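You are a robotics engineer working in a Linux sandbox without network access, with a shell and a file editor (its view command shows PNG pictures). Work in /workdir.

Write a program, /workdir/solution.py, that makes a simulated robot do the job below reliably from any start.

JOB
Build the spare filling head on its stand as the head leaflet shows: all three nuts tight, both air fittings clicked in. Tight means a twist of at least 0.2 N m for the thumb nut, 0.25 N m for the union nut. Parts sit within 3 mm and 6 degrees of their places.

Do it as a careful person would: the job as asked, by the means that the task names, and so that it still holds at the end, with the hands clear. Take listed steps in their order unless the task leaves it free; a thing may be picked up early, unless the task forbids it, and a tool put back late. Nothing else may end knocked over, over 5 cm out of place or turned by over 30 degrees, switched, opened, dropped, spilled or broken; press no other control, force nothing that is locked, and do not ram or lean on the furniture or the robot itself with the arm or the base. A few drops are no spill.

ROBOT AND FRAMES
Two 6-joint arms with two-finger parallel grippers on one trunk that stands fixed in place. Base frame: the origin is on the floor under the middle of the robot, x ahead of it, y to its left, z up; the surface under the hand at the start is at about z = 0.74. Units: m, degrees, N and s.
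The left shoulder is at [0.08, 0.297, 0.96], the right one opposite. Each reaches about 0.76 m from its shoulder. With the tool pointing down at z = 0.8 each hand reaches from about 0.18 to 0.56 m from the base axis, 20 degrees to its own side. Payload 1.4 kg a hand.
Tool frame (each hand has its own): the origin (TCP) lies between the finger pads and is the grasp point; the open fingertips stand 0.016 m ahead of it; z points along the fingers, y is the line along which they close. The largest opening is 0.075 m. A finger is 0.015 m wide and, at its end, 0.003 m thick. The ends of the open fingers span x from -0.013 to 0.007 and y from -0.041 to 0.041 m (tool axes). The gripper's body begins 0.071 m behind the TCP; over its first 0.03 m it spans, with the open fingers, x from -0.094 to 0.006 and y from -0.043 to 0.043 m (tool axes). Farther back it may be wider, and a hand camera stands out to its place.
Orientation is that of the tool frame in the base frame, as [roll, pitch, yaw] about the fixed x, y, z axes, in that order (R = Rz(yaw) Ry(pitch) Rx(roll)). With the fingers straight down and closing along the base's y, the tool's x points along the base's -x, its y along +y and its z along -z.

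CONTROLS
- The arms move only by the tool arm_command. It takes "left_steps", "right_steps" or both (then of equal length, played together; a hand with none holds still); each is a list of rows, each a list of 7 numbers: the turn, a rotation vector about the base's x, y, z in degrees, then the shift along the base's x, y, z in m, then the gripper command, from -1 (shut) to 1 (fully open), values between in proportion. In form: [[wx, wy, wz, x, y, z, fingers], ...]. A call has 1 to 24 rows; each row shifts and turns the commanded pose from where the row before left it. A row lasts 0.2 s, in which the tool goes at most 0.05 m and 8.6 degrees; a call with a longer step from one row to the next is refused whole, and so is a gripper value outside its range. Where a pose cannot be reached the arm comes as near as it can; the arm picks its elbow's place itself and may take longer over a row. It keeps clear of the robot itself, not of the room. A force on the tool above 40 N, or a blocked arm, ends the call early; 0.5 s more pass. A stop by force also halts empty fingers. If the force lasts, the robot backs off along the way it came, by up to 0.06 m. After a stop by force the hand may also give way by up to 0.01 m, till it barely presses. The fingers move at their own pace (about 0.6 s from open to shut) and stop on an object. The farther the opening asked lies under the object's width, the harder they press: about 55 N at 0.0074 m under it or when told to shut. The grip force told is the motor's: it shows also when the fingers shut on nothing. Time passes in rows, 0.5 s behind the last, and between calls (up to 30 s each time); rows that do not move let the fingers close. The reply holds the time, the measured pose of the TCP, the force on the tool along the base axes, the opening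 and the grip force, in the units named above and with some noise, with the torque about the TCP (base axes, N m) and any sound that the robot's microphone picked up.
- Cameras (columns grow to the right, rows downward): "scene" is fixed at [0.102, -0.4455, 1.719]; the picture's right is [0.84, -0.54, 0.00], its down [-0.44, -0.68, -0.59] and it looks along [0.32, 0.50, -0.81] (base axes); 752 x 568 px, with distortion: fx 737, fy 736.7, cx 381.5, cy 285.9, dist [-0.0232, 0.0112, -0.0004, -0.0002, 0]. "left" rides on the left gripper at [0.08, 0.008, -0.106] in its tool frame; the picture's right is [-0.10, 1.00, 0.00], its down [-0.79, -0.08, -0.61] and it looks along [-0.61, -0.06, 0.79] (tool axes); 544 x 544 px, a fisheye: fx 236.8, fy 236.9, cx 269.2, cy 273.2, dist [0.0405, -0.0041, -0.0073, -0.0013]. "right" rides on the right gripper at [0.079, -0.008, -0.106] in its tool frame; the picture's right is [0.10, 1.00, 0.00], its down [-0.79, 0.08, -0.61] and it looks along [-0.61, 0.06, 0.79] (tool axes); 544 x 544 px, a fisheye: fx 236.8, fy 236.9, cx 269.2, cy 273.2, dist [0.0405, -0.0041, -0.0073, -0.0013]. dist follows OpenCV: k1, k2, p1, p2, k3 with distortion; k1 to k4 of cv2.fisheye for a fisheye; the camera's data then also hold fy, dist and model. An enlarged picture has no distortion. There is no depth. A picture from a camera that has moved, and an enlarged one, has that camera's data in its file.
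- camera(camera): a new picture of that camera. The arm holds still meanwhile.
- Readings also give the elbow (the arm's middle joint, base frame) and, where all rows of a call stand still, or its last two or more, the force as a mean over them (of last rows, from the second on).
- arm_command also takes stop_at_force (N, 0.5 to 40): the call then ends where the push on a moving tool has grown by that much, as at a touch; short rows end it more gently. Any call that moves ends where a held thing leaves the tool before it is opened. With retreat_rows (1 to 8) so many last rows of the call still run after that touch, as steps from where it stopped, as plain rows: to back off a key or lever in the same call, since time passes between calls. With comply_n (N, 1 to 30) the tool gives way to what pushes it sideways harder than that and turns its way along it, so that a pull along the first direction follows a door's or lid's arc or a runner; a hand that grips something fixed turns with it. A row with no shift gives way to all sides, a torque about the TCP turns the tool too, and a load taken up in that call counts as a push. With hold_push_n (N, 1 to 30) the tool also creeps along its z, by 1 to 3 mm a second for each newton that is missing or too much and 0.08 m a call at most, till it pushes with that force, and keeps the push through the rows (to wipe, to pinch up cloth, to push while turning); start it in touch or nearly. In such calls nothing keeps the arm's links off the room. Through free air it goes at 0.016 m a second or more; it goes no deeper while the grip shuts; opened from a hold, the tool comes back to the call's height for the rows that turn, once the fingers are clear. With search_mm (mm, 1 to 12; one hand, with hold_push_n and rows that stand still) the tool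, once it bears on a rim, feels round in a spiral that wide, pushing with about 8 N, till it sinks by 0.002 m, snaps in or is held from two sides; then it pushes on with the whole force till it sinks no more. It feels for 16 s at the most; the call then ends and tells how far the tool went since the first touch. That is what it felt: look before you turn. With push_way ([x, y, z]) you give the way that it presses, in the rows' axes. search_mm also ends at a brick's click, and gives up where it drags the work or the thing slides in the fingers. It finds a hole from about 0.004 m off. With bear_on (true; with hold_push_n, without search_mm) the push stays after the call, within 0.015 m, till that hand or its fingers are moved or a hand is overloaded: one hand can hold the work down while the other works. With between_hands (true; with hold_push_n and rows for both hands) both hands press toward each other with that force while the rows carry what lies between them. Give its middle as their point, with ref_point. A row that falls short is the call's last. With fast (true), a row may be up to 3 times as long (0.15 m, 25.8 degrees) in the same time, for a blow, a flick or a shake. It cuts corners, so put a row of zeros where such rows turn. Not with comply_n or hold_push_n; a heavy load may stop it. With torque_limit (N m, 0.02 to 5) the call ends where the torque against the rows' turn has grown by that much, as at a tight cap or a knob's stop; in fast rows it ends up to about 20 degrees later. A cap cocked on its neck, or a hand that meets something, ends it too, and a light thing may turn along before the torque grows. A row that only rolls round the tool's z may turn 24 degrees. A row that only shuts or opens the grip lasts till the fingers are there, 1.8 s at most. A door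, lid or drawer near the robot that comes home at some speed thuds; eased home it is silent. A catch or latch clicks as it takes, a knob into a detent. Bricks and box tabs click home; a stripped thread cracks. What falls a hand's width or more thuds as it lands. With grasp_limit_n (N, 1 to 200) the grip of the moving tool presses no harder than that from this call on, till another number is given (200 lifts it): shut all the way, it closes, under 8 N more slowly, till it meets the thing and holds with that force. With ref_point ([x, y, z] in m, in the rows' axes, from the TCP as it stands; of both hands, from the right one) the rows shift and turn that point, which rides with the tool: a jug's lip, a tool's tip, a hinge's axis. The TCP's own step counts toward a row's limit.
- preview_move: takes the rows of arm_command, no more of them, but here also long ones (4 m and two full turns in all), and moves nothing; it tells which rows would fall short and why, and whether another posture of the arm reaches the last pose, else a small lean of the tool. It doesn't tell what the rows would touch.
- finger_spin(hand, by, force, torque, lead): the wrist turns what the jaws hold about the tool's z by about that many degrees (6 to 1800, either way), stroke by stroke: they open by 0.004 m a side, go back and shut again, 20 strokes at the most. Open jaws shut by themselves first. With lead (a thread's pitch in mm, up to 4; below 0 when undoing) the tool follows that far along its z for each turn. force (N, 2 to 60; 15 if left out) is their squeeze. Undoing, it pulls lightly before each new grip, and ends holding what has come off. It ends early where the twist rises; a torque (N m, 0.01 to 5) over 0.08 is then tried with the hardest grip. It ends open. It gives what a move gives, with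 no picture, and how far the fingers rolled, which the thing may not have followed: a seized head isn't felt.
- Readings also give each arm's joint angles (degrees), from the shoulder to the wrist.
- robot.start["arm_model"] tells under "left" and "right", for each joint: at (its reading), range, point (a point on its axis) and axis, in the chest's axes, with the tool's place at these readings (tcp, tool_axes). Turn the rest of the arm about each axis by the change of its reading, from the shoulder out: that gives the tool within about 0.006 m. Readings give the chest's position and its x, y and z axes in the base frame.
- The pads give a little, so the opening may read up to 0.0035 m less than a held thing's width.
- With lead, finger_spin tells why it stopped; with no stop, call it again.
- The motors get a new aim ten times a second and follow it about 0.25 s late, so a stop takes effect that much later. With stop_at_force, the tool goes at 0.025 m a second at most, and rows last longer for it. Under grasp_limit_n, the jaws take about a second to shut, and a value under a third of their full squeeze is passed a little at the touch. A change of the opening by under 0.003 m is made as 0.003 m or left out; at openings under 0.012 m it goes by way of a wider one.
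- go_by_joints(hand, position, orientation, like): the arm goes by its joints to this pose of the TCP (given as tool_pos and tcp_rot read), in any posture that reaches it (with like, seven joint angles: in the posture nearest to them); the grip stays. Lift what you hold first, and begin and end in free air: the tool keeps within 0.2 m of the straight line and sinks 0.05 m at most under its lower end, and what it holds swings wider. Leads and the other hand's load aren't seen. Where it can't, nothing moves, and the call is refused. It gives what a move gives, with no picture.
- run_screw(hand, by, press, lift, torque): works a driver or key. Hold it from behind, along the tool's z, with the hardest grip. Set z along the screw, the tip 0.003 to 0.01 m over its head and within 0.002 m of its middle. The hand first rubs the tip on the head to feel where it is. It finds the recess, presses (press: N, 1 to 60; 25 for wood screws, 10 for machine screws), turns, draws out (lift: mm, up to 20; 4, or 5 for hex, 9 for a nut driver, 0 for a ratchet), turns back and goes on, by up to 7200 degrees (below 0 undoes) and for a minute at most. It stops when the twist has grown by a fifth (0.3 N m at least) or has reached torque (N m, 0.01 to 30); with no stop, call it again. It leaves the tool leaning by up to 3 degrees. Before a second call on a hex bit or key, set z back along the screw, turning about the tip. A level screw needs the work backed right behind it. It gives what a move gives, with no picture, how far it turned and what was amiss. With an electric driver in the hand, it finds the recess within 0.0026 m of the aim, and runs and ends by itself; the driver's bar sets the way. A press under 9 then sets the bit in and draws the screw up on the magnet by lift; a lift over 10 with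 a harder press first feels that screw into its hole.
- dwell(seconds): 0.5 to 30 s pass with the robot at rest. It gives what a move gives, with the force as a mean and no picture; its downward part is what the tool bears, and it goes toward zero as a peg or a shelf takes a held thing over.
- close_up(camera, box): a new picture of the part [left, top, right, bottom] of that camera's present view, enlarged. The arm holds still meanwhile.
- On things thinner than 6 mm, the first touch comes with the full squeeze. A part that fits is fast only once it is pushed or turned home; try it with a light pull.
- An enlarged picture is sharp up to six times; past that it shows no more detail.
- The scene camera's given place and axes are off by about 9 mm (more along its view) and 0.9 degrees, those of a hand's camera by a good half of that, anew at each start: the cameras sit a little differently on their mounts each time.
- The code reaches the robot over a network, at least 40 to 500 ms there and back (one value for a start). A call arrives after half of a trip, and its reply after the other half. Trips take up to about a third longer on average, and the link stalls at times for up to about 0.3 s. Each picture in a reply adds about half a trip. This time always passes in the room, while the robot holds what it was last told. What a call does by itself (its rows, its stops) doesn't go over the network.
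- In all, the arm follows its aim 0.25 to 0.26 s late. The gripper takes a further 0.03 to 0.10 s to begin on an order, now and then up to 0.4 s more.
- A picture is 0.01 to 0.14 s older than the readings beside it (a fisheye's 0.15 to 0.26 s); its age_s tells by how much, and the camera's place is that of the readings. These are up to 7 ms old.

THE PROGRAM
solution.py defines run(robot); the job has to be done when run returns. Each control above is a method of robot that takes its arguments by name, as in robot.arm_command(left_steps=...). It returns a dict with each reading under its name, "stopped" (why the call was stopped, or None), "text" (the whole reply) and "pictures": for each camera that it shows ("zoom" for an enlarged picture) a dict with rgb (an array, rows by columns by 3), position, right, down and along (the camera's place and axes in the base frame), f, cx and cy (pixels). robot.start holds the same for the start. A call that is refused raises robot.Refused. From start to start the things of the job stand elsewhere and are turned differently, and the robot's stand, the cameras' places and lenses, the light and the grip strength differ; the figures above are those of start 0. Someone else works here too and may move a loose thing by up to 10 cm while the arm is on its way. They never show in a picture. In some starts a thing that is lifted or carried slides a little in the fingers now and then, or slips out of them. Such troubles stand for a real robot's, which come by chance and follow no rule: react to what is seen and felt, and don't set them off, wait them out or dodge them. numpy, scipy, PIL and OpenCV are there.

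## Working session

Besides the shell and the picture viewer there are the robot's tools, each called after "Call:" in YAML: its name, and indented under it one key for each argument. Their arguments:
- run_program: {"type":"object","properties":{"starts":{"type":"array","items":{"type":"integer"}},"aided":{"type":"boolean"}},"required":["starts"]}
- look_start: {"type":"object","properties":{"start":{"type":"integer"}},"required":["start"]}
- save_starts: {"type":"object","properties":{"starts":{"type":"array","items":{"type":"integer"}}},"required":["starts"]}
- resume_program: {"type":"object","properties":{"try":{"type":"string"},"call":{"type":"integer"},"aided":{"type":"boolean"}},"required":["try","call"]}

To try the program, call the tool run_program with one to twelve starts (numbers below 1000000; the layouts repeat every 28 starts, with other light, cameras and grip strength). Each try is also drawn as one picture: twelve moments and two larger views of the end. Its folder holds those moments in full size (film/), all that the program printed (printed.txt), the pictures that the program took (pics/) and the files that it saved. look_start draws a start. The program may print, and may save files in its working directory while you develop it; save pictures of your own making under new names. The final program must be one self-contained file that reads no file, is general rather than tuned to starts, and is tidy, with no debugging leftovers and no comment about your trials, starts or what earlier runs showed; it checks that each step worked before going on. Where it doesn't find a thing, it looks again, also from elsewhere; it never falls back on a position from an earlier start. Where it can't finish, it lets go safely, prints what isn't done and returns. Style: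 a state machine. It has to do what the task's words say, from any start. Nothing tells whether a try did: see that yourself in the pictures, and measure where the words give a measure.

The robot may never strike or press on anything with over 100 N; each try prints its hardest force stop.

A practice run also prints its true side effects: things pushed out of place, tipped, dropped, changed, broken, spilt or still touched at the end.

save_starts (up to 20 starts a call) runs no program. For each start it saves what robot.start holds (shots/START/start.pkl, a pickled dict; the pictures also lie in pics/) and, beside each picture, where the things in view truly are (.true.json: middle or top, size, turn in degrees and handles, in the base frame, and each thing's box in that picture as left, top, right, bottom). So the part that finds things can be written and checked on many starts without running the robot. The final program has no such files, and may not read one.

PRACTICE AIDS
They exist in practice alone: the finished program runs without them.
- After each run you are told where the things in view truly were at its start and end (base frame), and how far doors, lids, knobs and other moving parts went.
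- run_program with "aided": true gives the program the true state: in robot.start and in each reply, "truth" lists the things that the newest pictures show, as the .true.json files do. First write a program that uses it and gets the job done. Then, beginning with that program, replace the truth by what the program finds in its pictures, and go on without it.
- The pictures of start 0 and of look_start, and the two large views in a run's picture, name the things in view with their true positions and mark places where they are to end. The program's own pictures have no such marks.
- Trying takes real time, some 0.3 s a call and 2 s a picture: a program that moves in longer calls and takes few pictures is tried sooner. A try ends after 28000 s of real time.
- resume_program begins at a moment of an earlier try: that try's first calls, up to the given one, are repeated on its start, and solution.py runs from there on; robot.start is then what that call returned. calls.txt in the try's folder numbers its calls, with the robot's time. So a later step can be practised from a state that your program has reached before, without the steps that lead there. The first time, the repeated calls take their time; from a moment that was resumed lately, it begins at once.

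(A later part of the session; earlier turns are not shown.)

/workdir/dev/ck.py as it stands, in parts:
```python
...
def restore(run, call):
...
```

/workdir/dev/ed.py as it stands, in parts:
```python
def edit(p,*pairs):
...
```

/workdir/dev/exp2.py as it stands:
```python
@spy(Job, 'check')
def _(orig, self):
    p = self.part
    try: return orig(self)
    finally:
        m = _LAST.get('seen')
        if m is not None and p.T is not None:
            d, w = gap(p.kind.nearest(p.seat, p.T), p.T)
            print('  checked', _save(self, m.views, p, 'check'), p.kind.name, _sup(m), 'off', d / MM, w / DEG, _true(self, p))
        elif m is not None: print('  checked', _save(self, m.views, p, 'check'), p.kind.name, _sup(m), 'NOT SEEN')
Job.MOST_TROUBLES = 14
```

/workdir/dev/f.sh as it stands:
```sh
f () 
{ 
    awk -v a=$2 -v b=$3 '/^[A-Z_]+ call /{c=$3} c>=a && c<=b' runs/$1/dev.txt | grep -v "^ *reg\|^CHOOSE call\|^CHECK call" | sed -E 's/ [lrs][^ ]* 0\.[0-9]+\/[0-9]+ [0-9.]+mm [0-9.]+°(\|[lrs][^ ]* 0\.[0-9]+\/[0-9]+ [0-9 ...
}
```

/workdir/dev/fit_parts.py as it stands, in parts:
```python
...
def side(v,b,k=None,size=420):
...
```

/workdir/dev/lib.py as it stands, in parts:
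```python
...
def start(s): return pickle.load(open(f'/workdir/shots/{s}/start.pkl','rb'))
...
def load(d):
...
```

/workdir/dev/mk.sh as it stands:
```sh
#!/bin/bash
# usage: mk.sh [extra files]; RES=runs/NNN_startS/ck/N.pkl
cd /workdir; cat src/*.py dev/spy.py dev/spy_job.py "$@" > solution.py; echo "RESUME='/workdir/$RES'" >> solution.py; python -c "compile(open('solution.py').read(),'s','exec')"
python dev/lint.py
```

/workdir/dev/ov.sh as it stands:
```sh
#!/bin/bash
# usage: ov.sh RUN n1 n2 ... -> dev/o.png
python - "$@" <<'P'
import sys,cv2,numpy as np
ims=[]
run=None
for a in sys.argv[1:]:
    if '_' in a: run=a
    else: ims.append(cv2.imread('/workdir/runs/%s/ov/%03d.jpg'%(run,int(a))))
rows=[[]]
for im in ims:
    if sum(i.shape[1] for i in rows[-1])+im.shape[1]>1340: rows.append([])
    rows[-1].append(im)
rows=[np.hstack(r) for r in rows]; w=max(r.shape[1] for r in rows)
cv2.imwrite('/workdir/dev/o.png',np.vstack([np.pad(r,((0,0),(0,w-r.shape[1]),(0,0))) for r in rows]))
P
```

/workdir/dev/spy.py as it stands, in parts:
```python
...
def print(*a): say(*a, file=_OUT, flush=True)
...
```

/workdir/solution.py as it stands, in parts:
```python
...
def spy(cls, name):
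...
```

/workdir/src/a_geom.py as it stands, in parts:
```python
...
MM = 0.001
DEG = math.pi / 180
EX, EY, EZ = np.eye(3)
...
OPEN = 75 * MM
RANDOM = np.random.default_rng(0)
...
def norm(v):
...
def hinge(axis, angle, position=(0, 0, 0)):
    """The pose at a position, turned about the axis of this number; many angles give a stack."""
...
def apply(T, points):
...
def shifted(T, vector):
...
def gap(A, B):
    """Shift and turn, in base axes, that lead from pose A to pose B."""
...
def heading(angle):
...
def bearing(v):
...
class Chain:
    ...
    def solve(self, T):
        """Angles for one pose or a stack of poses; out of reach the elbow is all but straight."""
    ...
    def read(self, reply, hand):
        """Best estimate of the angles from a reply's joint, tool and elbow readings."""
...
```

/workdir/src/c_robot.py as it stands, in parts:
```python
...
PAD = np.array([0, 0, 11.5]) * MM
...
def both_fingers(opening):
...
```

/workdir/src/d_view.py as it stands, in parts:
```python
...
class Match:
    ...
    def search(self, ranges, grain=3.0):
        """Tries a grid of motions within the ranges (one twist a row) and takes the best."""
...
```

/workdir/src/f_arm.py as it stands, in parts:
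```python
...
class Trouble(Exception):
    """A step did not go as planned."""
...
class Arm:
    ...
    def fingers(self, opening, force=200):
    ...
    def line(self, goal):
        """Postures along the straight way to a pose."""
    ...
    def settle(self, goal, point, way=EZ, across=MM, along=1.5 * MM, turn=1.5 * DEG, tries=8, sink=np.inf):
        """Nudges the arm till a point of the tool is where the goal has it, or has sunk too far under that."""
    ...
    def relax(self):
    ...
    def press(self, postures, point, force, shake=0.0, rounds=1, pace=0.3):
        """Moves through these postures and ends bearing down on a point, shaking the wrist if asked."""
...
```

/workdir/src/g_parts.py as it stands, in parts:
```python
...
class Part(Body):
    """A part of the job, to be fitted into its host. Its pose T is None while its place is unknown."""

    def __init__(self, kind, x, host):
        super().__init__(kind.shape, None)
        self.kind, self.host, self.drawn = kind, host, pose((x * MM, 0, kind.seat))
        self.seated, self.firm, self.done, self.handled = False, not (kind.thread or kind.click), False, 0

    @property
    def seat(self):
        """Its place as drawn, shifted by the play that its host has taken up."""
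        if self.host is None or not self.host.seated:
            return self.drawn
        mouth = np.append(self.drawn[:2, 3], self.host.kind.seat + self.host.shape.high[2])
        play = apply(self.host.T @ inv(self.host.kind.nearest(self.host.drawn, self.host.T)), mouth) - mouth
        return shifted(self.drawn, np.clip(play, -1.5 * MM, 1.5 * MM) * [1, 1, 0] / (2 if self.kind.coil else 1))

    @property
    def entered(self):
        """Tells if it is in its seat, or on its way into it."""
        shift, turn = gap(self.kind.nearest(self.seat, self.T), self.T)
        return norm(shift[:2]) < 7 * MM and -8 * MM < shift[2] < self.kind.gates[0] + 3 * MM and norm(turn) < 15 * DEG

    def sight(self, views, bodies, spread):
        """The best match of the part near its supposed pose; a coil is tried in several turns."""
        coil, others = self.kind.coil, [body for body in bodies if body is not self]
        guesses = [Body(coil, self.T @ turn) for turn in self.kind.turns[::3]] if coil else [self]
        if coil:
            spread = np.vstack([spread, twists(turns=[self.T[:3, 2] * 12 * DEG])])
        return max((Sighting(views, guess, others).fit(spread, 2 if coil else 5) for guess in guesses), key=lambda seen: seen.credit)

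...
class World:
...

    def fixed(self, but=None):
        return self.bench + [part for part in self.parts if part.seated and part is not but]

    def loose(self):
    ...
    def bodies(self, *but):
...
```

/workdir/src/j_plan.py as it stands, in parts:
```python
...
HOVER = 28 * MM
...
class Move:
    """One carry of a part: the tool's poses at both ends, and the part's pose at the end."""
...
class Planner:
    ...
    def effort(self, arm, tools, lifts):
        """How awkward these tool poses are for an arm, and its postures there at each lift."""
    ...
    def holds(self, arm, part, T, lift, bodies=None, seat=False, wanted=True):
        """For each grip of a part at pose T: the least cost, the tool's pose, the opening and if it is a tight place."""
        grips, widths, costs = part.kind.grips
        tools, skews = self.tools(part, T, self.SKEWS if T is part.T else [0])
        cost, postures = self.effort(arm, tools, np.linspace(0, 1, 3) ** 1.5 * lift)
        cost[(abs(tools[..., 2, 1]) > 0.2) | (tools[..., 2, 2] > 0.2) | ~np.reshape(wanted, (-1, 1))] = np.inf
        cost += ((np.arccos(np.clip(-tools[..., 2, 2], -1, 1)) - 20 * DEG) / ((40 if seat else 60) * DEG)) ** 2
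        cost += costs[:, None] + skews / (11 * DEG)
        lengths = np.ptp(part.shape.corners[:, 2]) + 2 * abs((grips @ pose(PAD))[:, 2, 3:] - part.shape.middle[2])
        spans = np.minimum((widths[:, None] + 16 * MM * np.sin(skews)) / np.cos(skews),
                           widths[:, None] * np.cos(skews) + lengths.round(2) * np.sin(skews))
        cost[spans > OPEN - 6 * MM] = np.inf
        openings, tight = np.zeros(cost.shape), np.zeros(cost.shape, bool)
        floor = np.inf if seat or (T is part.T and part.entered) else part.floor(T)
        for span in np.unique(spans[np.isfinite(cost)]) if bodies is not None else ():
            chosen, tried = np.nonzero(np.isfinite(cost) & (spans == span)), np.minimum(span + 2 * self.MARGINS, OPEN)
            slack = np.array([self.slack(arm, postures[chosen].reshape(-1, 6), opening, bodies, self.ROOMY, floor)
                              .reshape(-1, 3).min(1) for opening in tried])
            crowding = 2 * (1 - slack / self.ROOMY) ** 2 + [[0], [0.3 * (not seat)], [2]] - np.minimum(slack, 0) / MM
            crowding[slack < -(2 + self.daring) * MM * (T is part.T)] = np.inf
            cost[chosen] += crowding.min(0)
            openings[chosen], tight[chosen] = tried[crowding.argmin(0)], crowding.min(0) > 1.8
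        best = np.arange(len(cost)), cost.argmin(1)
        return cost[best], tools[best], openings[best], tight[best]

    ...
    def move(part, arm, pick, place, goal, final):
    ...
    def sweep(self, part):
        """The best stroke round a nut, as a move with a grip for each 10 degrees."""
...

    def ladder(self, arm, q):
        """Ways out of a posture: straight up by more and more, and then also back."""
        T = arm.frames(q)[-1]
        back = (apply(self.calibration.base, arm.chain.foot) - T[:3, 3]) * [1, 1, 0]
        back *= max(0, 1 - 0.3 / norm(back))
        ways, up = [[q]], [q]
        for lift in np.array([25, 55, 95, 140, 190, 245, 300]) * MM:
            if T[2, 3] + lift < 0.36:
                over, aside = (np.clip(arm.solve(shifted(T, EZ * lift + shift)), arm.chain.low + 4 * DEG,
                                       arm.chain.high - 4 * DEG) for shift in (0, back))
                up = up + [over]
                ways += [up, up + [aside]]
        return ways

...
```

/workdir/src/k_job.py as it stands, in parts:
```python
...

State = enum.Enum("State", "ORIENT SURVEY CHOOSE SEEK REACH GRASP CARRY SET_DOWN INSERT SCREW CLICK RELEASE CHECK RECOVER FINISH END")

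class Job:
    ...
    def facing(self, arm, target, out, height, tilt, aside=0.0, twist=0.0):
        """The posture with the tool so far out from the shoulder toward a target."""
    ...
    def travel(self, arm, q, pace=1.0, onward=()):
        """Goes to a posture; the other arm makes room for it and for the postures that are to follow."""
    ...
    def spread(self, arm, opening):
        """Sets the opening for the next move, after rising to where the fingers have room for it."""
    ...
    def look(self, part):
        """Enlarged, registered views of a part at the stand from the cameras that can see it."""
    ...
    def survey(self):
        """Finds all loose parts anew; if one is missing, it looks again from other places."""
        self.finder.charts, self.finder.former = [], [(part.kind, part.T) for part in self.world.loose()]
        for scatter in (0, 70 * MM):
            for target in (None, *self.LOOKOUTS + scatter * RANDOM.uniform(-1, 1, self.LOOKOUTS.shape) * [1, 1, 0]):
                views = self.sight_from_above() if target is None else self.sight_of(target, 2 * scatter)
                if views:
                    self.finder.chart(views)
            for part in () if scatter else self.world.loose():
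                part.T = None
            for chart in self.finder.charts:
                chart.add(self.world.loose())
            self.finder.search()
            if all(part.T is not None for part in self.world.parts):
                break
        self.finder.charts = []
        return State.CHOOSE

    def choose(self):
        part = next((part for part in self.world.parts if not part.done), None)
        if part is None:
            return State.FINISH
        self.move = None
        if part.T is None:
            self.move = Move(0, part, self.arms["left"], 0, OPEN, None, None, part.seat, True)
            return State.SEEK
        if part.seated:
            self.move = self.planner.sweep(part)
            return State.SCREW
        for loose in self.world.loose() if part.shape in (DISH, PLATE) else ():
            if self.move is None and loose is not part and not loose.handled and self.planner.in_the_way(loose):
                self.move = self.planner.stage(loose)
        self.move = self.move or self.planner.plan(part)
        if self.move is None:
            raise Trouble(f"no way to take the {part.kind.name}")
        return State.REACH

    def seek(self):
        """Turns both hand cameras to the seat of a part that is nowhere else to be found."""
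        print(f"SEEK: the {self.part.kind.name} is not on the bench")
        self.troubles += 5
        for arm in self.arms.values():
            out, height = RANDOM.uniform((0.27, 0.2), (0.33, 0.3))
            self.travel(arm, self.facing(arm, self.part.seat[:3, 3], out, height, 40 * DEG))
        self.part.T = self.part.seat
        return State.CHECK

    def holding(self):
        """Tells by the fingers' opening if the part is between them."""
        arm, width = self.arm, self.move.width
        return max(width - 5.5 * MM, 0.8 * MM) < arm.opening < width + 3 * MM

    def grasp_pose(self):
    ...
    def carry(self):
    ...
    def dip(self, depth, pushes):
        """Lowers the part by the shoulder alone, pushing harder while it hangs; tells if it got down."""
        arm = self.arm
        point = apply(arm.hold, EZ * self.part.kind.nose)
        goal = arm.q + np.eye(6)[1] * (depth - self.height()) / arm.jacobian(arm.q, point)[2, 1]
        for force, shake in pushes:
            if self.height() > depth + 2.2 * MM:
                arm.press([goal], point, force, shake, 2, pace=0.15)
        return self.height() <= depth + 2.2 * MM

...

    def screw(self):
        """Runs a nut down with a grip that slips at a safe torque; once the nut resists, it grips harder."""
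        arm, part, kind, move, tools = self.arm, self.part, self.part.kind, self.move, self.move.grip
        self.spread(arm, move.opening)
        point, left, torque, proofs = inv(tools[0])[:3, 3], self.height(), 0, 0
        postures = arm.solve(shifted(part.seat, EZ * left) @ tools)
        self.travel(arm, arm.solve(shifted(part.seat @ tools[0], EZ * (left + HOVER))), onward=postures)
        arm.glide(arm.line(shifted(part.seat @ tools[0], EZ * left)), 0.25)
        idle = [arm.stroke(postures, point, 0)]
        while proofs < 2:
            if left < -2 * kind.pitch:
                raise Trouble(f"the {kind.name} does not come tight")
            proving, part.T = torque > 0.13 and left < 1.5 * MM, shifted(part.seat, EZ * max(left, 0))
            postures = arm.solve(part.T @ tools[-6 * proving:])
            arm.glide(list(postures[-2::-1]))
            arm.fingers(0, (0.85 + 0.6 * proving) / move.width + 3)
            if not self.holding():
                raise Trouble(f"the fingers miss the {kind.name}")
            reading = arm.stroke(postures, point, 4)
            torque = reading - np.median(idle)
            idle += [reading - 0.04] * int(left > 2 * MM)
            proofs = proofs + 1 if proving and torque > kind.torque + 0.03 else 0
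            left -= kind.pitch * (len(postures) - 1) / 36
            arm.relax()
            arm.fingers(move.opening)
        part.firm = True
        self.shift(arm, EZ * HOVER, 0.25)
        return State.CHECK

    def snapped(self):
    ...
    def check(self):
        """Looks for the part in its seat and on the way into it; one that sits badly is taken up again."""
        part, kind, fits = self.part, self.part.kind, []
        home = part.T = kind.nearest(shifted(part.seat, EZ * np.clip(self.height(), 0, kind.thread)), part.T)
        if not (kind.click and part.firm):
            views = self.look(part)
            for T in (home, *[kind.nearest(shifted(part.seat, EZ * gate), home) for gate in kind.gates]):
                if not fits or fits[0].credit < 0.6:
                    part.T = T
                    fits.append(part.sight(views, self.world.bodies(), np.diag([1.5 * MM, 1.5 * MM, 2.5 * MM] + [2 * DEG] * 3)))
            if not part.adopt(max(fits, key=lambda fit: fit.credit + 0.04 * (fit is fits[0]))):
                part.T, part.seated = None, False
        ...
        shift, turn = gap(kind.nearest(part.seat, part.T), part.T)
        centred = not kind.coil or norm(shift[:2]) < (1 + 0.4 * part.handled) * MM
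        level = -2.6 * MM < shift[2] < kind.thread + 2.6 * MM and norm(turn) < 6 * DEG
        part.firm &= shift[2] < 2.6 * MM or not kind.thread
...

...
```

```bash
cd /workdir && f() { awk -v a=$2 -v b=$3 '/^[A-Z_]+ call /{c=$3} c>=a && c<=b' runs/$1/dev.txt | grep -v "^ *reg\|^CHOOSE call\|^CHECK call" | sed -E 's/ [lrs][^ ]* 0\.[0-9]+\/[0-9]+ [0-9.]+mm [0-9.]+°(\|[lrs][^ ]* 0\.[0-9]+\/[0-9]+ [0-9.]+mm [0-9.]+°)*//' | cut -c1-${4:-230}; }; declare -f f > dev/f.sh; f 029_start2 1318 1385 330; f 029_start7 195 222 400; f 029_start16 1215 1225
```

```text
RELEASE call 1329 t 2239.3 cpu 241
   fingers [0.04] 42.6 0.1
  checked #110 cap gripper sup 0.44 0.58/851 off [-1.16  1.74  0.16] [0.86 0.87 0.37] true-est [ 1.5 -0.5  0.2] tilt 0 yaw 89 foot 42
REACH call 1335 t 2243.4 cpu 247 black air fitting right stage [ -47. -210.    7.] cost 10.4T tilt 49
  eye_on #111 True sup 0.76 1.03/277 [-3.   -0.61  2.31] [ 0.36  0.27 -0.95] true-est [ 3.7 -0.  -2.3] tilt 91 yaw -56 foot -2
GRASP call 1341 t 2261.2 cpu 248
   settle right True [-10.5    2.98   8.1 ] -> [ 0.38  0.29 -1.06] [-0.14 -0.32  0.05] 7.3s
   settle right True [  0.38   0.29 -13.06] -> [-0.43 -0.02  1.86] [-0.11 -0.03  0.21] 3.8s
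   !! 1354 {'stopped': 'stopped in row 4 (right hand): the force on the tool passed its limit at 40 N (the readings are from after the stop); the commanded pose is now the measured one'}
   settle right True [ 0.97  0.91 -9.47] -> [-0.23 -0.21 -0.26] [-0.08 -0.13  0.02] 5.2s
  eye_on #112 True sup 0.77 1.04/280 [ 0.1  -0.74 -0.17] [0.09 0.07 0.06] true-est [ 3.6  0.7 -2.1] tilt 91 yaw -56 foot -2
   settle right True [-0.14 -0.95 -0.42] -> [-0.14 -0.95 -0.42] [ 0.01 -0.06  0.08] 0.0s
   fingers [  0 200] 12.0 56.8
CARRY call 1360 t 2284.4 cpu 248
SET_DOWN call 1361 t 2288.4 cpu 248
  eye_on #113 True sup 0.69 0.91/176 [ 0.14 -0.57  0.1 ] [0.37 0.95 0.35] true-est [ 4.5 -0.9 -1.4] tilt 91 yaw -33 foot 21
   press [1.5] [] F [-1.2, -2.5, 4.9] off [ -15.55 -209.33 -105.06] [-45.35 -78.05   0.  ] true-est [ 4.9  0.6 -0.7] tilt 91 yaw -33 foot -2
RELEASE call 1363 t 2291.5 cpu 248
   fingers [0.02] 23.9 0.0
REACH call 1366 t 2295.8 cpu 249 black air fitting left final cost 2.8 tilt 60
  eye_on #114 True sup 0.59 0.84/271 [ 5.2   1.64 -4.41] [-0.13 -0.23 -0.05] true-est [1.  0.  4.5] tilt 91 yaw -44 foot 0
GRASP call 1373 t 2311.6 cpu 250
   settle left False [-2.09 -1.98 -5.32] -> [ 0.44 -1.68 -5.34] [ 0.4   0.98 -0.26] 13.0s
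  eye_on #115 True sup 0.64 0.89/378 [-0.53 -0.05  3.75] [-0.11 -0.19  0.03] true-est [1.5 0.1 0.7] tilt 91 yaw -44 foot 0
   settle left False [-0.09 -1.74 -1.57] -> [ 0.46 -0.39 -1.71] [0.46 0.24 0.31] 8.8s
   fingers [  0 200] 12.0 57.7
GRASP call 198 t 321.7 cpu 46
   settle right True [ 1.4  -1.06 -3.79] -> [-0.31 -0.08 -0.72] [-0.61 -0.52 -0.13] 1.1s
  eye_on #15 True sup 0.68 0.74/215 [-0.61  0.05  0.3 ] [-0.14 -0.39  0.09] true-est [ 2.5 -2.1  0.1] tilt 91 yaw -110 foot 8
   settle right True [-0.92 -0.01 -0.38] -> [-0.54  0.13 -0.25] [-0.7  -0.84 -0.34] 8.7s
   fingers [  0 200] 22.6 53.8
CARRY call 211 t 340.3 cpu 46
   !! 212 {'right hand out of reach, approached as far as the arm can': "row 10 (row 10: the arm would meet the robot's body; short by 0.005 m and 1.0 degrees)"}
CARRY: the right arm fell short
RECOVER call 214 t 345.0 cpu 47
CARRY call 214 t 345.0 cpu 47
SET_DOWN call 215 t 346.9 cpu 47
  eye_on #16 True sup 0.74 0.86/241 [ 3.33 -1.36 -0.04] [-0.27 -0.21 -3.2 ] true-est [ 2.2 -0.5 -2.9] tilt 91 yaw -58 foot 23
   press [1.5] [] F [-2.9, -0.2, 6.8] off [  56.86 -113.91 -104.68] [69.15 58.08 -0.  ] true-est [ 1.2 -0.2 -1. ] tilt 91 yaw -55 foot -1
RELEASE call 217 t 350.4 cpu 47
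   fingers [0.03] 33.7 0.1
REACH call 220 t 354.9 cpu 53 drip dish right final cost 0.4 tilt 20
  eye_on #17 True sup 0.62 0.93/265 [-0.3  -0.7  -2.24] [ 0.05 -0.26  0.07] true-est [-0.1  0.3  2.2] tilt 0 yaw 39 foot 0
  checked #111 union nut sup 0.58 0.75/479 off [-1.46 -0.31  1.86] [ 0.01 -0.37  0.  ] true-est [ 1.5  0.2 -1.4] tilt 0 yaw 15 foot 114
REACH call 1220 t 2104.9 cpu 223 photo eye left final cost 5.3 tilt 50
REACH: no free way for the left arm
RECOVER call 1224 t 2123.6 cpu 224
SURVEY call 1225 t 2125.7 cpu 224
  found 9 gripper 68 [-296, -211, 40] | eye 69 [-204, -224, 8][-0.17, -0.98, -0.05] | fitting 68 [36, -95, 8][0.74, -0.67, -0.02] | fitting 56 [-400, -55, 7][0.82, 0.58, -0.02] MISSING []
```

```bash
cd /workdir && . dev/f.sh; f 029_start16 1226 1330 | grep REACH; sed -n '1350,1358p' runs/029_start2/calls.txt | cut -c1-500; dev/ov.sh 029_start2 111 112; cat dev/ck.py; grep "found" runs/029_start2/dev.txt | cut -c1-900 | grep -o "fitting.*"
```

```text
REACH call 1278 t 2174.5 cpu 240 photo eye left stage [ 139. -206.   10.] cost 3.1 tilt 7
REACH call 1294 t 2205.2 cpu 241 photo eye right final cost 2.1 tilt 60
REACH call 1327 t 2261.1 cpu 245 cap gripper left final cost 0.7 tilt 35
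1350 2274.2 s arm_command
1351 2275.2 s arm_command
1352 2276.3 s arm_command
1353 2277.3 s arm_command
1354 2278.6 s arm_command
1355 2279.4 s go_by_joints
1356 2280.2 s go_by_joints
1357 2280.4 s close_up
1358 2281.3 s arm_command
exec(open('/workdir/dev/lib.py').read())
def items(r):
    with open(f'/workdir/runs/{r}/log.pkl','rb') as f:
        while True:
            try: yield pickle.load(f)
            except Exception: return
class _R: pass
def restore(run, call):
    name, d, tr = pickle.load(open(f'/workdir/runs/{run}/ck/{call}.pkl', 'rb')); robot=_R()
    robot.start = pickle.load(open(f'/workdir/runs/{run}/start.pkl', 'rb')); job = Job(robot); P = job.world.parts
    vars(job).update(d['job']); vars(job.calibration).update(d['cal']); job.eyes.mounts, job.eyes.scene = d['eyes']; job.world.leaflet.T = d['leaflet']
    for p, v in zip(P, d['parts']): vars(p).update(v)
    for h, (v, i) in d['arms'].items(): vars(job.arms[h]).update(v); job.arms[h].part = None if i is None else P[i]
    if d['move']: job.move = Move(**{**d['move'], 'part': P[d['move']['part']], 'arm': job.arms[d['move']['arm']]})
    job.truth=tr
    return job
fitting 65 [19, -7, 16][-1.0, -0.02, -0.02] | fitting 56 [38, 18, 15][-0.94, -0.35, -0.02] MISSING []
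fitting 65 [166, -207, 8][-0.88, -0.48, -0.02] | fitting 53 [-180, -133, 7][-0.61, 0.79, -0.02] MISSING []
fitting 67 [166, -207, 8][-0.86, -0.51, -0.02] | fitting 53 [-180, -133, 7][-0.61, 0.79, -0.02] MISSING []
```

View /workdir/dev/o.png

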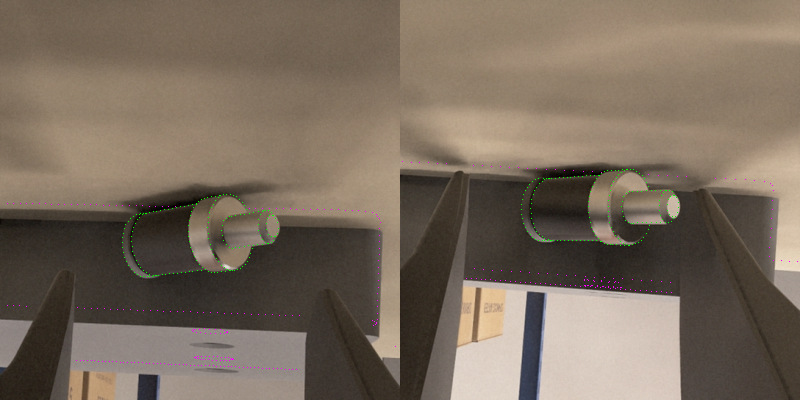

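```bash
cd /workdir && cat > /tmp/e.py <<'EOF'
exec(open('/workdir/dev/ed.py').read())
edit('/workdir/src/g_parts.py',
 ('''    def sight(self, views''', '''    @property
    def cocked(self):
        """Tells if it is a ring that hangs askew on its host."""
        shift = gap(self.seat, self.T)[0]
        return self.kind.hoop and norm(shift[:2]) < 3.5 * MM and abs(shift[2]) < 9 * MM

    def sight(self, views'''),
 ('''norm(turn) < 15 * DEG''', '''norm(turn) < 20 * DEG'''),
 ('''    def fixed(self, but=None):''', '''    def due(self):
        """The part whose turn it is, or None."""
        return next((part for part in self.parts if not part.done), None)

    def fixed(self, but=None):'''))
edit('/workdir/src/j_plan.py',
 ('''            crowding = 2 * (1 - slack''', '''            slack = np.minimum.accumulate(slack[::-1])[::-1]
            crowding = 2 * (1 - slack'''),
 ('''    def ladder(self, arm, q):''', '''    def straddle(self, part):
        """The best move that sets the fingertips on a cocked ring, beside its host and in line with its high side."""
        grips, widths, costs = part.host.kind.grips
        turns = hinge(2, np.arange(0, 360, 15) * DEG, part.seat[:3, 3] + EZ * (part.host.kind.seat - part.kind.seat + 4 * MM))
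        tools, opening, options = (turns[:, None] @ grips[costs == 0]).reshape(-1, 4, 4), widths[0] + 4 * MM, []
        askew = 1 - abs(tools[:, :3, 1] @ heading(bearing(part.T[:3, 2])))
        for arm in self.arms.values():
            cost, postures = self.effort(arm, tools, (0, HOVER))
            slack = self.slack(arm, postures[:, 0], opening, self.world.bodies(part, part.host), 2 * MM)
            cost += 15 * askew + 6 * (1 + tools[:, 2, 2]) - np.minimum(slack, 0) / MM
            options.append(Move(cost.min(), part, arm, opening, opening, None, tools[cost.argmin()], part.seat, True))
        return min(options, key=lambda move: move.cost)

    def ladder(self, arm, q):'''))
edit('/workdir/src/k_job.py',
 ('''SET_DOWN INSERT SCREW''', '''SET_DOWN INSERT TAMP SCREW'''),
 ('''        self.finder.charts = []
        return State.CHOOSE
''', '''        self.finder.charts, due = [], self.world.due()
        return State.SEEK if due.T is not None and due.entered else State.CHOOSE
'''),
 (('''        part = next((part for part in self.world.parts if not part.done), None)''', '''        for loose in self.world.loose() if part.shape'''),
 '''        self.move, part = None, self.world.due()
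        if part is None:
            return State.FINISH
        if part.T is None:
            return State.SEEK
        if part.seated:
            self.move = self.planner.sweep(part)
            return State.SCREW
        if part.cocked and part.handled % 4:
            self.move = self.planner.straddle(part)
            return State.TAMP
'''),
 ('''        if self.move is None:
            raise Trouble(f"no way to take''', '''        if self.move is None:
            part.handled += 1
            raise Trouble(f"no way to take'''),
 (('''    def seek(self):''', '''    def holding(self):'''), '''    def seek(self):
        """Turns both hand cameras to the seat of a part that seems to be in it, or is nowhere else to be found."""
        part = self.world.due()
        for arm in self.arms.values():
            out, height = RANDOM.uniform((0.27, 0.2), (0.33, 0.3))
            self.spread(arm, OPEN)
            self.travel(arm, self.facing(arm, part.seat[:3, 3], out, height, 40 * DEG))
        if part.T is None:
            print(f"SEEK: the {part.kind.name} is not on the bench")
            self.troubles += 5
            part.T = part.seat
        self.move = Move(0, part, arm, 0, OPEN, None, None, part.seat, True)
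        return State.CHECK

'''),
 ('''    def screw(self):''', '''    def tamp(self):
        """Presses a cocked ring down with the fingertips."""
        arm, T = self.arm, self.move.place
        self.part.handled += 1
        self.spread(arm, self.move.opening)
        self.travel(arm, arm.solve(shifted(T, EZ * HOVER)), onward=[arm.solve(T)])
        self.look(self.part)
        for lift in (19, 13, 8, 4):
            arm.settle(shifted(T, EZ * lift * MM), PAD, across=0.8 * MM, along=2 * MM, tries=8 if lift > 10 else 4)
        arm.press(arm.line(T), PAD, 3, 0.6 * DEG)
        arm.relax()
        arm.fingers(self.move.opening + 12 * MM)
        self.shift(arm, EZ * HOVER, 0.25)
        return State.CHECK

    def screw(self):'''),
 ('''        arm = self.arm
        self.part.firm |= self.snapped()
        arm.relax()
        arm.carry(None)
        arm.fingers(self.move.width + 11 * MM)
''', '''        """Lets go; fingers that are hemmed in ease off and rise a little first."""
        arm, width = self.arm, self.move.width
        self.part.firm |= self.snapped()
        arm.relax()
        arm.carry(None)
        for _ in range(3):
            arm.fingers(width + 11 * MM)
            if arm.opening > arm.grip - 5 * MM:
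                break
            arm.fingers(arm.opening)
            self.shift(arm, EZ * 5 * MM)
'''),
 ('''(1 + 0.4 * part.handled) * MM''', '''(1.6 + 0.4 * part.handled) * MM'''),
 ('''        self.move = None
        self.travel(arm, arm.park, 0.5)
        return State.SURVEY
''', '''        self.move = None
        self.travel(arm, arm.park, 0.5)
        return State.SEEK if part is self.world.due() and part.T is not None and part.entered else State.SURVEY
'''))
EOF
python /tmp/e.py; dev/mk.sh dev/exp2.py; cat > /tmp/t.py <<'EOF'
exec(open('/workdir/dev/ck.py').read())
for run,call in (('029_start10',731),('029_start4',805),('029_start1',769),('029_start2',862),('028_start18',859)):
    job=restore(run,call); p=job.world.due(); t=time.time(); m=job.planner.straddle(p)
    print(run,p.cocked,p.entered,m.arm.hand,'%.1f'%m.cost,'tilt %.0f'%(math.acos(-m.place[2,2])/DEG),'align %.2f'%abs(m.place[:3,1]@heading(bearing(p.T[:3,2]))),'tip z',apply(m.place,both_fingers(m.opening)[:,:3])[:,2].min()/MM, apply(m.place,PAD)/MM, '%.1fs'%(time.time()-t))
EOF
python /tmp/t.py
```

```text
029_start10 True True left 0.9 tilt 30 align 1.00 tip z 129.0 [ 34.96  -0.92 135.9 ] 0.2s
029_start4 True True left 0.4 tilt 0 align 1.00 tip z 129.0 [ 34.94   0.62 133.5 ] 0.1s
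029_start1 True True left 0.2 tilt 10 align 1.00 tip z 129.0 [ 34.19   0.65 134.47] 0.1s
029_start2 True True left 0.9 tilt 30 align 1.00 tip z 129.0 [ 34.59   1.5  135.9 ] 0.1s
028_start18 True True right 0.6 tilt 20 align 0.99 tip z 129.00000000000003 [ 35.45   0.97 135.28] 0.1s
```

```bash
cd /workdir && cat > dev/stop11.py <<'EOF'
@spy(Job, 'choose')
def _(orig, self):
    return State.FINISH if self.world.parts[10].done else orig(self)
_restore0 = _restore
def _restore(robot, path):
    paths = ['/workdir/runs/' + p + '.pkl' for p in path[len('/workdir/'):].split(',')]
    return _restore0(robot, min(paths, key=lambda p: abs(pickle.load(open(p, 'rb'))[2]['t'] - robot.start.get('t', 0))))
EOF
ls runs/029_start10/ck | sort -n | sed -n '/^72[0-9]\|^73/p' | tr '\n' ' '; RES=029_start10/ck/728,029_start4/ck/802,029_start1/ck/766,029_start2/ck/859 dev/mk.sh dev/exp2.py dev/stop11.py; tail -1 solution.py
```

```text
725.pkl 728.pkl 731.pkl 737.pkl RESUME='/workdir/029_start10/ck/728,029_start4/ck/802,029_start1/ck/766,029_start2/ck/859'
```

Call:
resume_program:
  try: "029_start2"
  call: 859
  aided: true

```text
start 2: the program ran to its end; ended at 1978 s after 334 calls; force stops 0; side effects: none; picture: runs/030_start2/film.png
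truly, at the start (base frame, m): drip dish middle [0.419, -0.406, 0.749], turned -159.0 degrees; buffer middle [0.6, 0.143, 0.746], turned 97.0 degrees; buffer middle [0.399, -0.139, 0.746], turned -122.0 degrees; carrier plate middle [0.329, 0.033, 0.748], turned -78.0 degrees; valve body middle [0.584, -0.139, 0.779], turned -78.0 degrees; nozzle liner middle [0.445, 0.402, 0.791], turned 59.0 degrees; valve stem middle [0.294, 0.248, 0.789], turned 38.0 degrees; valve spring middle [0.59, -0.442, 0.753], turned 133.0 degrees; valve gasket middle [0.352, -0.274, 0.75], turned -94.0 degrees; air cylinder middle [0.497, -0.167, 0.764], turned -99.0 degrees; cap gripper middle [0.445, 0.132, 0.78], turned 78.0 degrees; photo eye middle [0.585, 0.202, 0.763], turned -89.0 degrees; thumb nut middle [0.445, -0.01, 0.75], turned -74.0 degrees; thumb nut middle [0.421, -0.261, 0.75], turned -76.0 degrees; union nut middle [0.6, -0.263, 0.757], turned 153.0 degrees; blue air fitting middle [0.508, 0.0, 0.756], turned 0.0 degrees
truly, at the end (base frame, m): drip dish middle [0.515, -0.015, 0.757], turned -89.0 degrees; buffer middle [0.516, -0.095, 0.824], turned 128.0 degrees; carrier plate middle [0.515, 0.02, 0.838], turned -90.0 degrees; valve body middle [0.515, -0.016, 0.824], turned -90.0 degrees; nozzle liner middle [0.515, -0.015, 0.824], turned 0.0 degrees; valve stem middle [0.515, -0.016, 0.844], turned 50.0 degrees; valve spring middle [0.517, -0.017, 0.867], turned 175.0 degrees; valve gasket middle [0.515, -0.015, 0.866], turned -91.0 degrees; air cylinder middle [0.497, -0.167, 0.764], turned -99.0 degrees; cap gripper middle [0.445, 0.132, 0.78], turned 78.0 degrees; photo eye middle [0.585, 0.202, 0.763], turned -89.0 degrees; thumb nut middle [0.515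, 0.135, 0.85], turned -81.0 degrees; thumb nut middle [0.515, -0.095, 0.85], turned -47.0 degrees; union nut middle [0.6, -0.263, 0.757], turned 153.0 degrees; blue air fitting middle [0.308, -0.146, 0.748], turned 30.0 degrees; black air fitting middle [0.381, 0.199, 0.747], turned -56.0 degrees
done 11 troubles 11 cpu 88 MB 410
```

```bash
cd /workdir && . dev/f.sh; f 030_start2 0 2000 200 | head -120
```

```text
CHECK: the valve gasket is 6.1 mm and 16 degrees off
  checked #1 valve gasket sup 0.47 0.70/770 off [ 0.16 -0.04  6.09] [-11.98 -11.18   0.  ] true-est [ 0.7 -1.   0.5] tilt 16 yaw -92 foot 121
TAMP call 862 t 1485.1 cpu 3
   settle left True [ 0.31  1.32 -8.43] -> [-0.36 -0.06 -0.95] [-0.61  0.28 -0.01] 4.6s
   settle left True [-0.36 -0.06 -6.95] -> [-0.39 -0.47 -0.61] [-0.77  0.36 -0.04] 1.9s
   settle left False [-0.39 -0.47 -5.61] -> [-0.16 -1.06 -3.77] [-0.86  0.43 -0.07] 4.1s
   settle left False [-0.16 -1.06 -7.77] -> [ 1.49  0.81 -6.48] [-0.43  0.07 -0.13] 4.9s
   press [3] [0.6] F [-3.8, 3.0, 6.9] [ 34.54   0.29 139.49]
   fingers [0.06] 56.6 0.1
CHECK: the valve gasket is 5.5 mm and 13 degrees off
  checked #2 valve gasket sup 0.62 0.92/378 off [ 0.45 -0.04  5.46] [ 8.03 -9.96  0.  ] true-est [ 0.4 -1.1  0.1] tilt 13 yaw -91 foot 122
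TAMP call 885 t 1522.7 cpu 4
   settle right True [ -0.94  -0.88 -27.82] -> [ 0.13 -0.17 -0.77] [-0.36 -0.55  0.01] 3.8s
   settle right True [ 0.13 -0.17 -6.77] -> [ 0.5  -0.36 -0.23] [-0.59 -0.65 -0.03] 1.9s
   settle right False [ 0.5  -0.36 -5.23] -> [-0.31  0.04 -2.53] [-0.43 -0.17  0.09] 4.1s
   settle right False [-0.31  0.04 -6.53] -> [ 0.15 -1.01 -2.75] [-0.83 -0.24 -0.14] 5.0s
   press [3] [0.6] F [-7.9, -3.9, 2.0] [ 35.3    2.37 134.19]
   fingers [0.06] 56.6 0.1
  checked #3 valve gasket sup 0.72 0.95/323 off [ 0.31 -1.55  0.34] [-1.78  0.58 -0.  ] true-est [-0.9 -1.  -0.8] tilt 0 yaw -93 foot 124
REACH call 908 t 1564.1 cpu 6 valve spring right final cost 0.5 tilt 30
  eye_on #4 True sup 0.65 0.81/714 [ 1.69  1.83 -3.32] [-0.48 -0.79 -5.66] true-est [-0.2 -1.   3.6] tilt 0 yaw 133 foot 0
GRASP call 912 t 1570.1 cpu 8
   settle right True [-0.12 -1.95 -3.84] -> [-0.01 -0.32  0.94] [-0.67 -0.01 -0.13] 3.1s
  eye_on #5 True sup 0.68 0.83/775 [ 1.36 -0.49  1.76] [  0.57   0.01 -32.23] true-est [-1.5 -0.5  1.8] tilt 0 yaw 133 foot 0
   settle right True [ 1.4  -0.86  2.69] -> [-0.36 -0.65  0.23] [-0.17 -0.08  0.01] 3.0s
   fingers [  0 200] 23.8 56.7
CARRY call 921 t 1585.3 cpu 9
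INSERT call 922 t 1590.4 cpu 9
  measure #6 sup 0.52 0.65/1379 moved [-0.88 -0.86  0.35] [ 0.21  0.05 25.6 ] off [-2.05 -1.68 40.88] [-0.09 -0.27  0.  ] true-est [ 0.3 -1.1  0.3] tilt 0 yaw 172 foot 155
   settle right True [-0.9  -0.13 -2.39] -> [ 0.23 -0.01  0.57] [ 0.03 -0.12  0.11] 10.4s
  measure #7 sup 0.54 0.66/1358 moved [1.65 0.87 0.23] [-0.13  0.05 28.65] off [ 1.1   1.35 26.62] [-0.22  0.11  0.  ] true-est [ 0.1 -1.1  0.5] tilt 0 yaw 172 foot 141
   settle right True [-1.49 -0.72  0.32] -> [-0.15  0.17  0.25] [ 0.59 -0.67 -0.22] 8.4s
  measure #8 sup 0.53 0.64/1360 moved [-0.71 -0.64  0.27] [ 0.51 -0.26 20.57] off [-0.85 -0.1  26.96] [-0.24  0.26 -0.  ] true-est [-0.  -1.7  0.2] tilt 1 yaw 172 foot 141
   settle right True [ 0.47  0.73 -0.01] -> [-0.29 -0.3  -0.19] [-0.17  0.28  0.04] 8.4s
  measure #9 sup 0.51 0.63/1364 moved [ 1.33  0.18 -0.12] [-0.36 -0.18 22.12] off [ 1.27  1.06 27.01] [-0.06 -0.44  0.  ] true-est [ 0.  -1.8  0.1] tilt 0 yaw 172 foot 141
   settle right True [-1.65 -0.43 -0.07] -> [-0.11 -0.19 -0.81] [ 0.22 -0.15 -0.1 ] 5.6s
  measure #10 sup 0.51 0.63/1370 moved [-0.92  0.01 -0.33] [-0.05  0.5  25.48] off [-1.28  0.78 27.42] [-0.42  0.52  0.  ] true-est [ 0.4 -1.6 -0.3] tilt 1 yaw 172 foot 141
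   press [1] [0.] F [-1.8, -1.1, 0.2] off [ 0.37 -0.93 14.39] [-1.7  -0.28  0.  ] true-est [-0.1 -1.2  0.8] tilt 1 yaw 172 foot 129
   settle right False [-0.81  1.65 -6.96] -> [-0.59 -0.11 -1.33] [0.06 0.34 0.11] 11.6s
  measure #11 sup 0.53 0.64/802 moved [ 0.42  0.09 -0.18] [-0.   -0.63 20.69] off [0.7  0.97 8.58] [ 0.17 -0.95  0.  ] true-est [-0.3 -0.7  0.6] tilt 0 yaw 172 foot 123
   settle right True [-1.17 -0.21 -1.16] -> [ 0.19  0.04 -1.09] [0.01 0.64 0.01] 6.3s
  measure #12 sup 0.54 0.66/800 moved [ 0.35 -0.59 -0.04] [-0.86 -0.24  6.26] off [-0.25 -0.04  8.47] [-0.79 -0.93 -0.  ] true-est [-0.3 -0.9  0.7] tilt 0 yaw 172 foot 123
   settle right False [-0.22  0.81 -1.05] -> [ 0.62 -0.37 -1.38] [0.18 0.47 0.17] 14.6s
  measure #13 sup 0.51 0.63/854 moved [-0.23  0.5   0.35] [ 0.45  0.24 22.43] off [-1.38  1.78  9.15] [ 0.4  -0.18 -0.  ] true-est [-0.4 -1.4  0. ] tilt 1 yaw 172 foot 123
   settle right False [ 0.91 -1.02 -1.73] -> [-0.33  2.09  4.75] [0.26 0.23 0.01] 7.5s
  measure #14 sup 0.57 0.67/449 moved [-0.18 -0.57  0.05] [-0.55 -0.13 -5.85] off [-0.3  -2.03  2.72] [-0.84 -0.3   0.  ] true-est [-0.4 -0.9  0.4] tilt 1 yaw 172 foot 117
   settle right True [ 0.84 -1.1  -0.87] -> [-0.1  -0.14 -0.35] [0.35 0.05 0.39] 8.5s
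  measure #15 sup 0.51 0.63/774 moved [-0.85 -0.31 -0.42] [-0.01 -0.15 14.12] off [-1.2   0.65  7.34] [-0.32 -0.28 -0.  ] true-est [-0.5 -0.5  0.8] tilt 1 yaw 172 foot 122
   press [0.5] [0.] F [-1.7, -1.0, 0.3] off [-0.82 -0.88 -0.51] [-1.07 -0.78  0.  ] true-est [ 0.2 -0.1  0.7] tilt 0 yaw 172 foot 114
RELEASE call 1016 t 1701.4 cpu 37
   fingers [0.04] 25.3 0.0
   fingers [0.03] 25.3 0.1
   fingers [0.04] 25.3 0.0
   fingers [0.03] 25.3 0.1
   fingers [0.04] 25.3 0.1
   fingers [0.03] 25.3 0.1
  checked #16 valve spring sup 0.26 0.32/132 NOT SEEN
CHECK: the valve spring is not seen in its place
RECOVER call 1030 t 1729.6 cpu 44
SURVEY call 1033 t 1749.7 cpu 44
  found 9 cylinder 80 [187, -18, 24] | gripper 49 [-113, -70, 40] | nut 48 [283, 87, 17] | eye 55 [-182, 70, 23] | fitting 66 [166, -207, 8][-0.87, -0.5, -0.02] | fitting 52 [-180, -134, 7][-0.63, 0.7
  found 18  MISSING ['valve spring']
SEEK call 1143 t 1878.8 cpu 79
SEEK: the valve spring is not on the bench
CHECK: the valve spring is 2.3 mm and 1 degrees off
  checked #17 valve spring sup 0.55 0.66/428 off [ 1.04  2.07 -0.19] [-0.67 -0.14  0.  ] true-est [ 0.2 -1.   0.3] tilt 1 yaw 175 foot 114
REACH call 1149 t 1895.4 cpu 82 valve spring left final cost 2.5T tilt 35
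  eye_on #18 True sup 0.61 0.68/267 [-0.5   1.22 -0.69] [-0.22 -0.18 14.15] true-est [ 0.7 -2.2  1. ] tilt 1 yaw 175 foot 114
GRASP call 1153 t 1903.4 cpu 84
   settle left True [-2.96  3.74 -4.77] -> [ 0.14 -0.1  -0.93] [ 0.26 -0.36 -0.06] 7.1s
   settle left True [  0.14  -0.1  -12.93] -> [ 0.16 -0.37 -2.3 ] [ 0.03 -0.19 -0.07] 2.0s
   settle left False [-0.22 -0.    1.5 ] -> [ 0.08  0.3  -1.5 ] [ 0.33 -0.17  0.01] 8.2s
  eye_on blind
   settle left False [ 0.08  0.3  -1.5 ] -> [-0.27 -0.73  1.63] [-0.02  0.16 -0.01] 8.4s
   fingers [  0 200] 39.7 57.3
GRASP: the fingers are 40 mm apart on the valve spring
RECOVER call 1177 t 1933.1 cpu 84
   fingers [0.04] 42.8 0.1
SEEK call 1181 t 1949.8 cpu 84
  checked #19 valve spring sup 0.55 0.66/396 off [ 1.63  1.49 -0.07] [-0.75 -0.07 -0.  ] true-est [ 0.6 -0.4  0.2] tilt 0 yaw 175 foot 114
FINISH call 1187 t 1958.7 cpu 88
Not done: air cylinder, union nut, photo eye, cap gripper, black air fitting, blue air fitting
   fingers [0.08] 74.9 0.0
   fingers [0.08] 74.7 0.0
```

```bash
cd /workdir && cat > /tmp/t.py <<'EOF'
import re,glob,numpy as np
np.set_printoptions(precision=1,suppress=True)
for d in sorted(glob.glob('/workdir/runs/02[4-9]_start*')):
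    last=None; cur=None
    try: L=open(d+'/dev.txt').readlines()
    except Exception: continue
    for l in L:
        m=re.match(r'REACH call \d+ t \S+ cpu \d+ ([a-z ]+) (left|right).*tilt (\d+)',l)
        if m: cur=m.groups()
        if not cur or 'spring' not in cur[0] and 'liner' not in cur[0] and 'stem' not in cur[0]: continue
        m=re.search(r'(checked|measure|press).* off \[(.*?)\] \[(.*?)\] true-est \[(.*?)\] tilt (\S+)',l)
        if m:
            t=np.array(m.group(2).split(),float)+np.array(m.group(4).split(),float)
            if m.group(1)=='checked':
                if 'spring' in cur[0]: print(d[-11:],cur[1:],'before',last,'after',t,'moved %.1f'%np.hypot(*(t-last)[:2]),'est',m.group(2),'liner',liner,'stem',stem)
                elif 'liner' in cur[0]: liner=t[:2]
                else: stem=t[:2]
            last=t
EOF
python /tmp/t.py; dev/ov.sh 030_start2 15 16 17
```

```text
/027_start0 ('right', '40') before [ 0.9 -2.  12.2] after [ 0.9 -1.7  0.2] moved 0.3 est -0.45  0.08 -1.61 liner [ 0.4 -0.7] stem [ 0.1 -1.1]
028_start10 ('right', '30') before [ 1.6 -1.4  2.1] after [ 2.6 -1.4  0.1] moved 1.0 est  1.4  -1.01 -0.15 liner [0.7 0.3] stem [0.5 0.2]
028_start12 ('right', '35') before [ 2.3 -1.9  2.2] after [ 1.3 -0.8  0.1] moved 1.4 est  0.54  0.01 -0.55 liner [0.  0.1] stem [ 1.2 -1.3]
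028_start15 ('right', '45') before [ 2.4 -2.5  4.1] after [-0.6 -2.3  0.2] moved 3.0 est -0.83 -1.76 -0.23 liner [ 0.8 -0.8] stem [-0.3  0. ]
028_start18 ('right', '30') before [-0.6 -1.1  5.1] after [-0.3 -1.1  0.2] moved 0.2 est -0.54 -0.68 -0.01 liner [ 0.7 -2.3] stem [-0.2 -0.4]
028_start19 ('left', '35') before [-0.5 -1.9  4.2] after [1.5 1.2 0.1] moved 3.7 est  0.73  2.23 -0.18 liner [-0.2 -1.4] stem [ 0.7 -1.3]
/028_start3 ('left', '30') before [-1.4 -2.   3.1] after [ 1.7 -2.   0.2] moved 3.0 est  1.88 -1.27 -0.31 liner [ 0.7 -0.1] stem [-0.2 -0.1]
/028_start5 ('right', '40') before [ 3.9 -0.5  8.1] after [0.  2.5 0.2] moved 5.0 est -0.59  2.63 -0.41 liner [ 0.6 -0.6] stem [ 0.5 -0.1]
/029_start1 ('left', '20') before [-0.9 -1.3  3.1] after [-0.8 -2.5  0.2] moved 1.2 est -0.87 -1.31  0.17 liner [ 0.1 -0.5] stem [-0.5 -1.4]
/029_start1 ('left', '70') before [-0.8 -2.5  0.2] after [ 0.3 -2.5  0.2] moved 1.1 est -0.58 -1.36 -0.   liner [ 0.1 -0.5] stem [-0.5 -1.4]
029_start11 ('left', '35') before [ 0.5 -1.6  2.1] after [ 0.5 -1.1  0.2] moved 0.4 est -0.39 -0.22 -0.21 liner [ 0.6 -2.9] stem [-0.3 -2.4]
029_start15 ('right', '45') before [ 0.2 -0.1  0.2] after [ 0.1 -2.4  9.2] moved 2.3 est -0.11 -0.08 26.51 liner [ 0. -0.] stem [ 1.  -0.5]
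029_start15 ('left', '40') before [ 0.1 -2.4  9.2] after [ 0.4 -1.8  0.1] moved 0.6 est -0.17 -1.03 -0.15 liner [ 0. -0.] stem [ 1.  -0.5]
029_start16 ('left', '35') before [-0.1 -1.5  3.2] after [-1.3 -1.4  0.2] moved 1.2 est -1.61 -0.77  0.06 liner [ 1.1 -0.7] stem [ 0.3 -0.5]
029_start16 ('left', '35') before [-0.3 -1.3  0.1] after [-0.3 -1.4  0.1] moved 0.1 est -0.24 -0.61  0.04 liner [ 1.1 -0.7] stem [ 0.3 -0.5]
/029_start2 ('right', '30') before [-0.6 -0.9  1.2] after [1.2 0.1 0.2] moved 2.1 est  0.66  1.13 -0.24 liner [0.7 0.1] stem [ 0.2 -0.9]
/029_start7 ('right', '35') before [ 0.1 -0.6  1.2] after [ 1.1 -0.6  0.1] moved 1.0 est  0.22 -0.   -0.45 liner [ 0.  -0.1] stem [ 0.2 -1.5]
```

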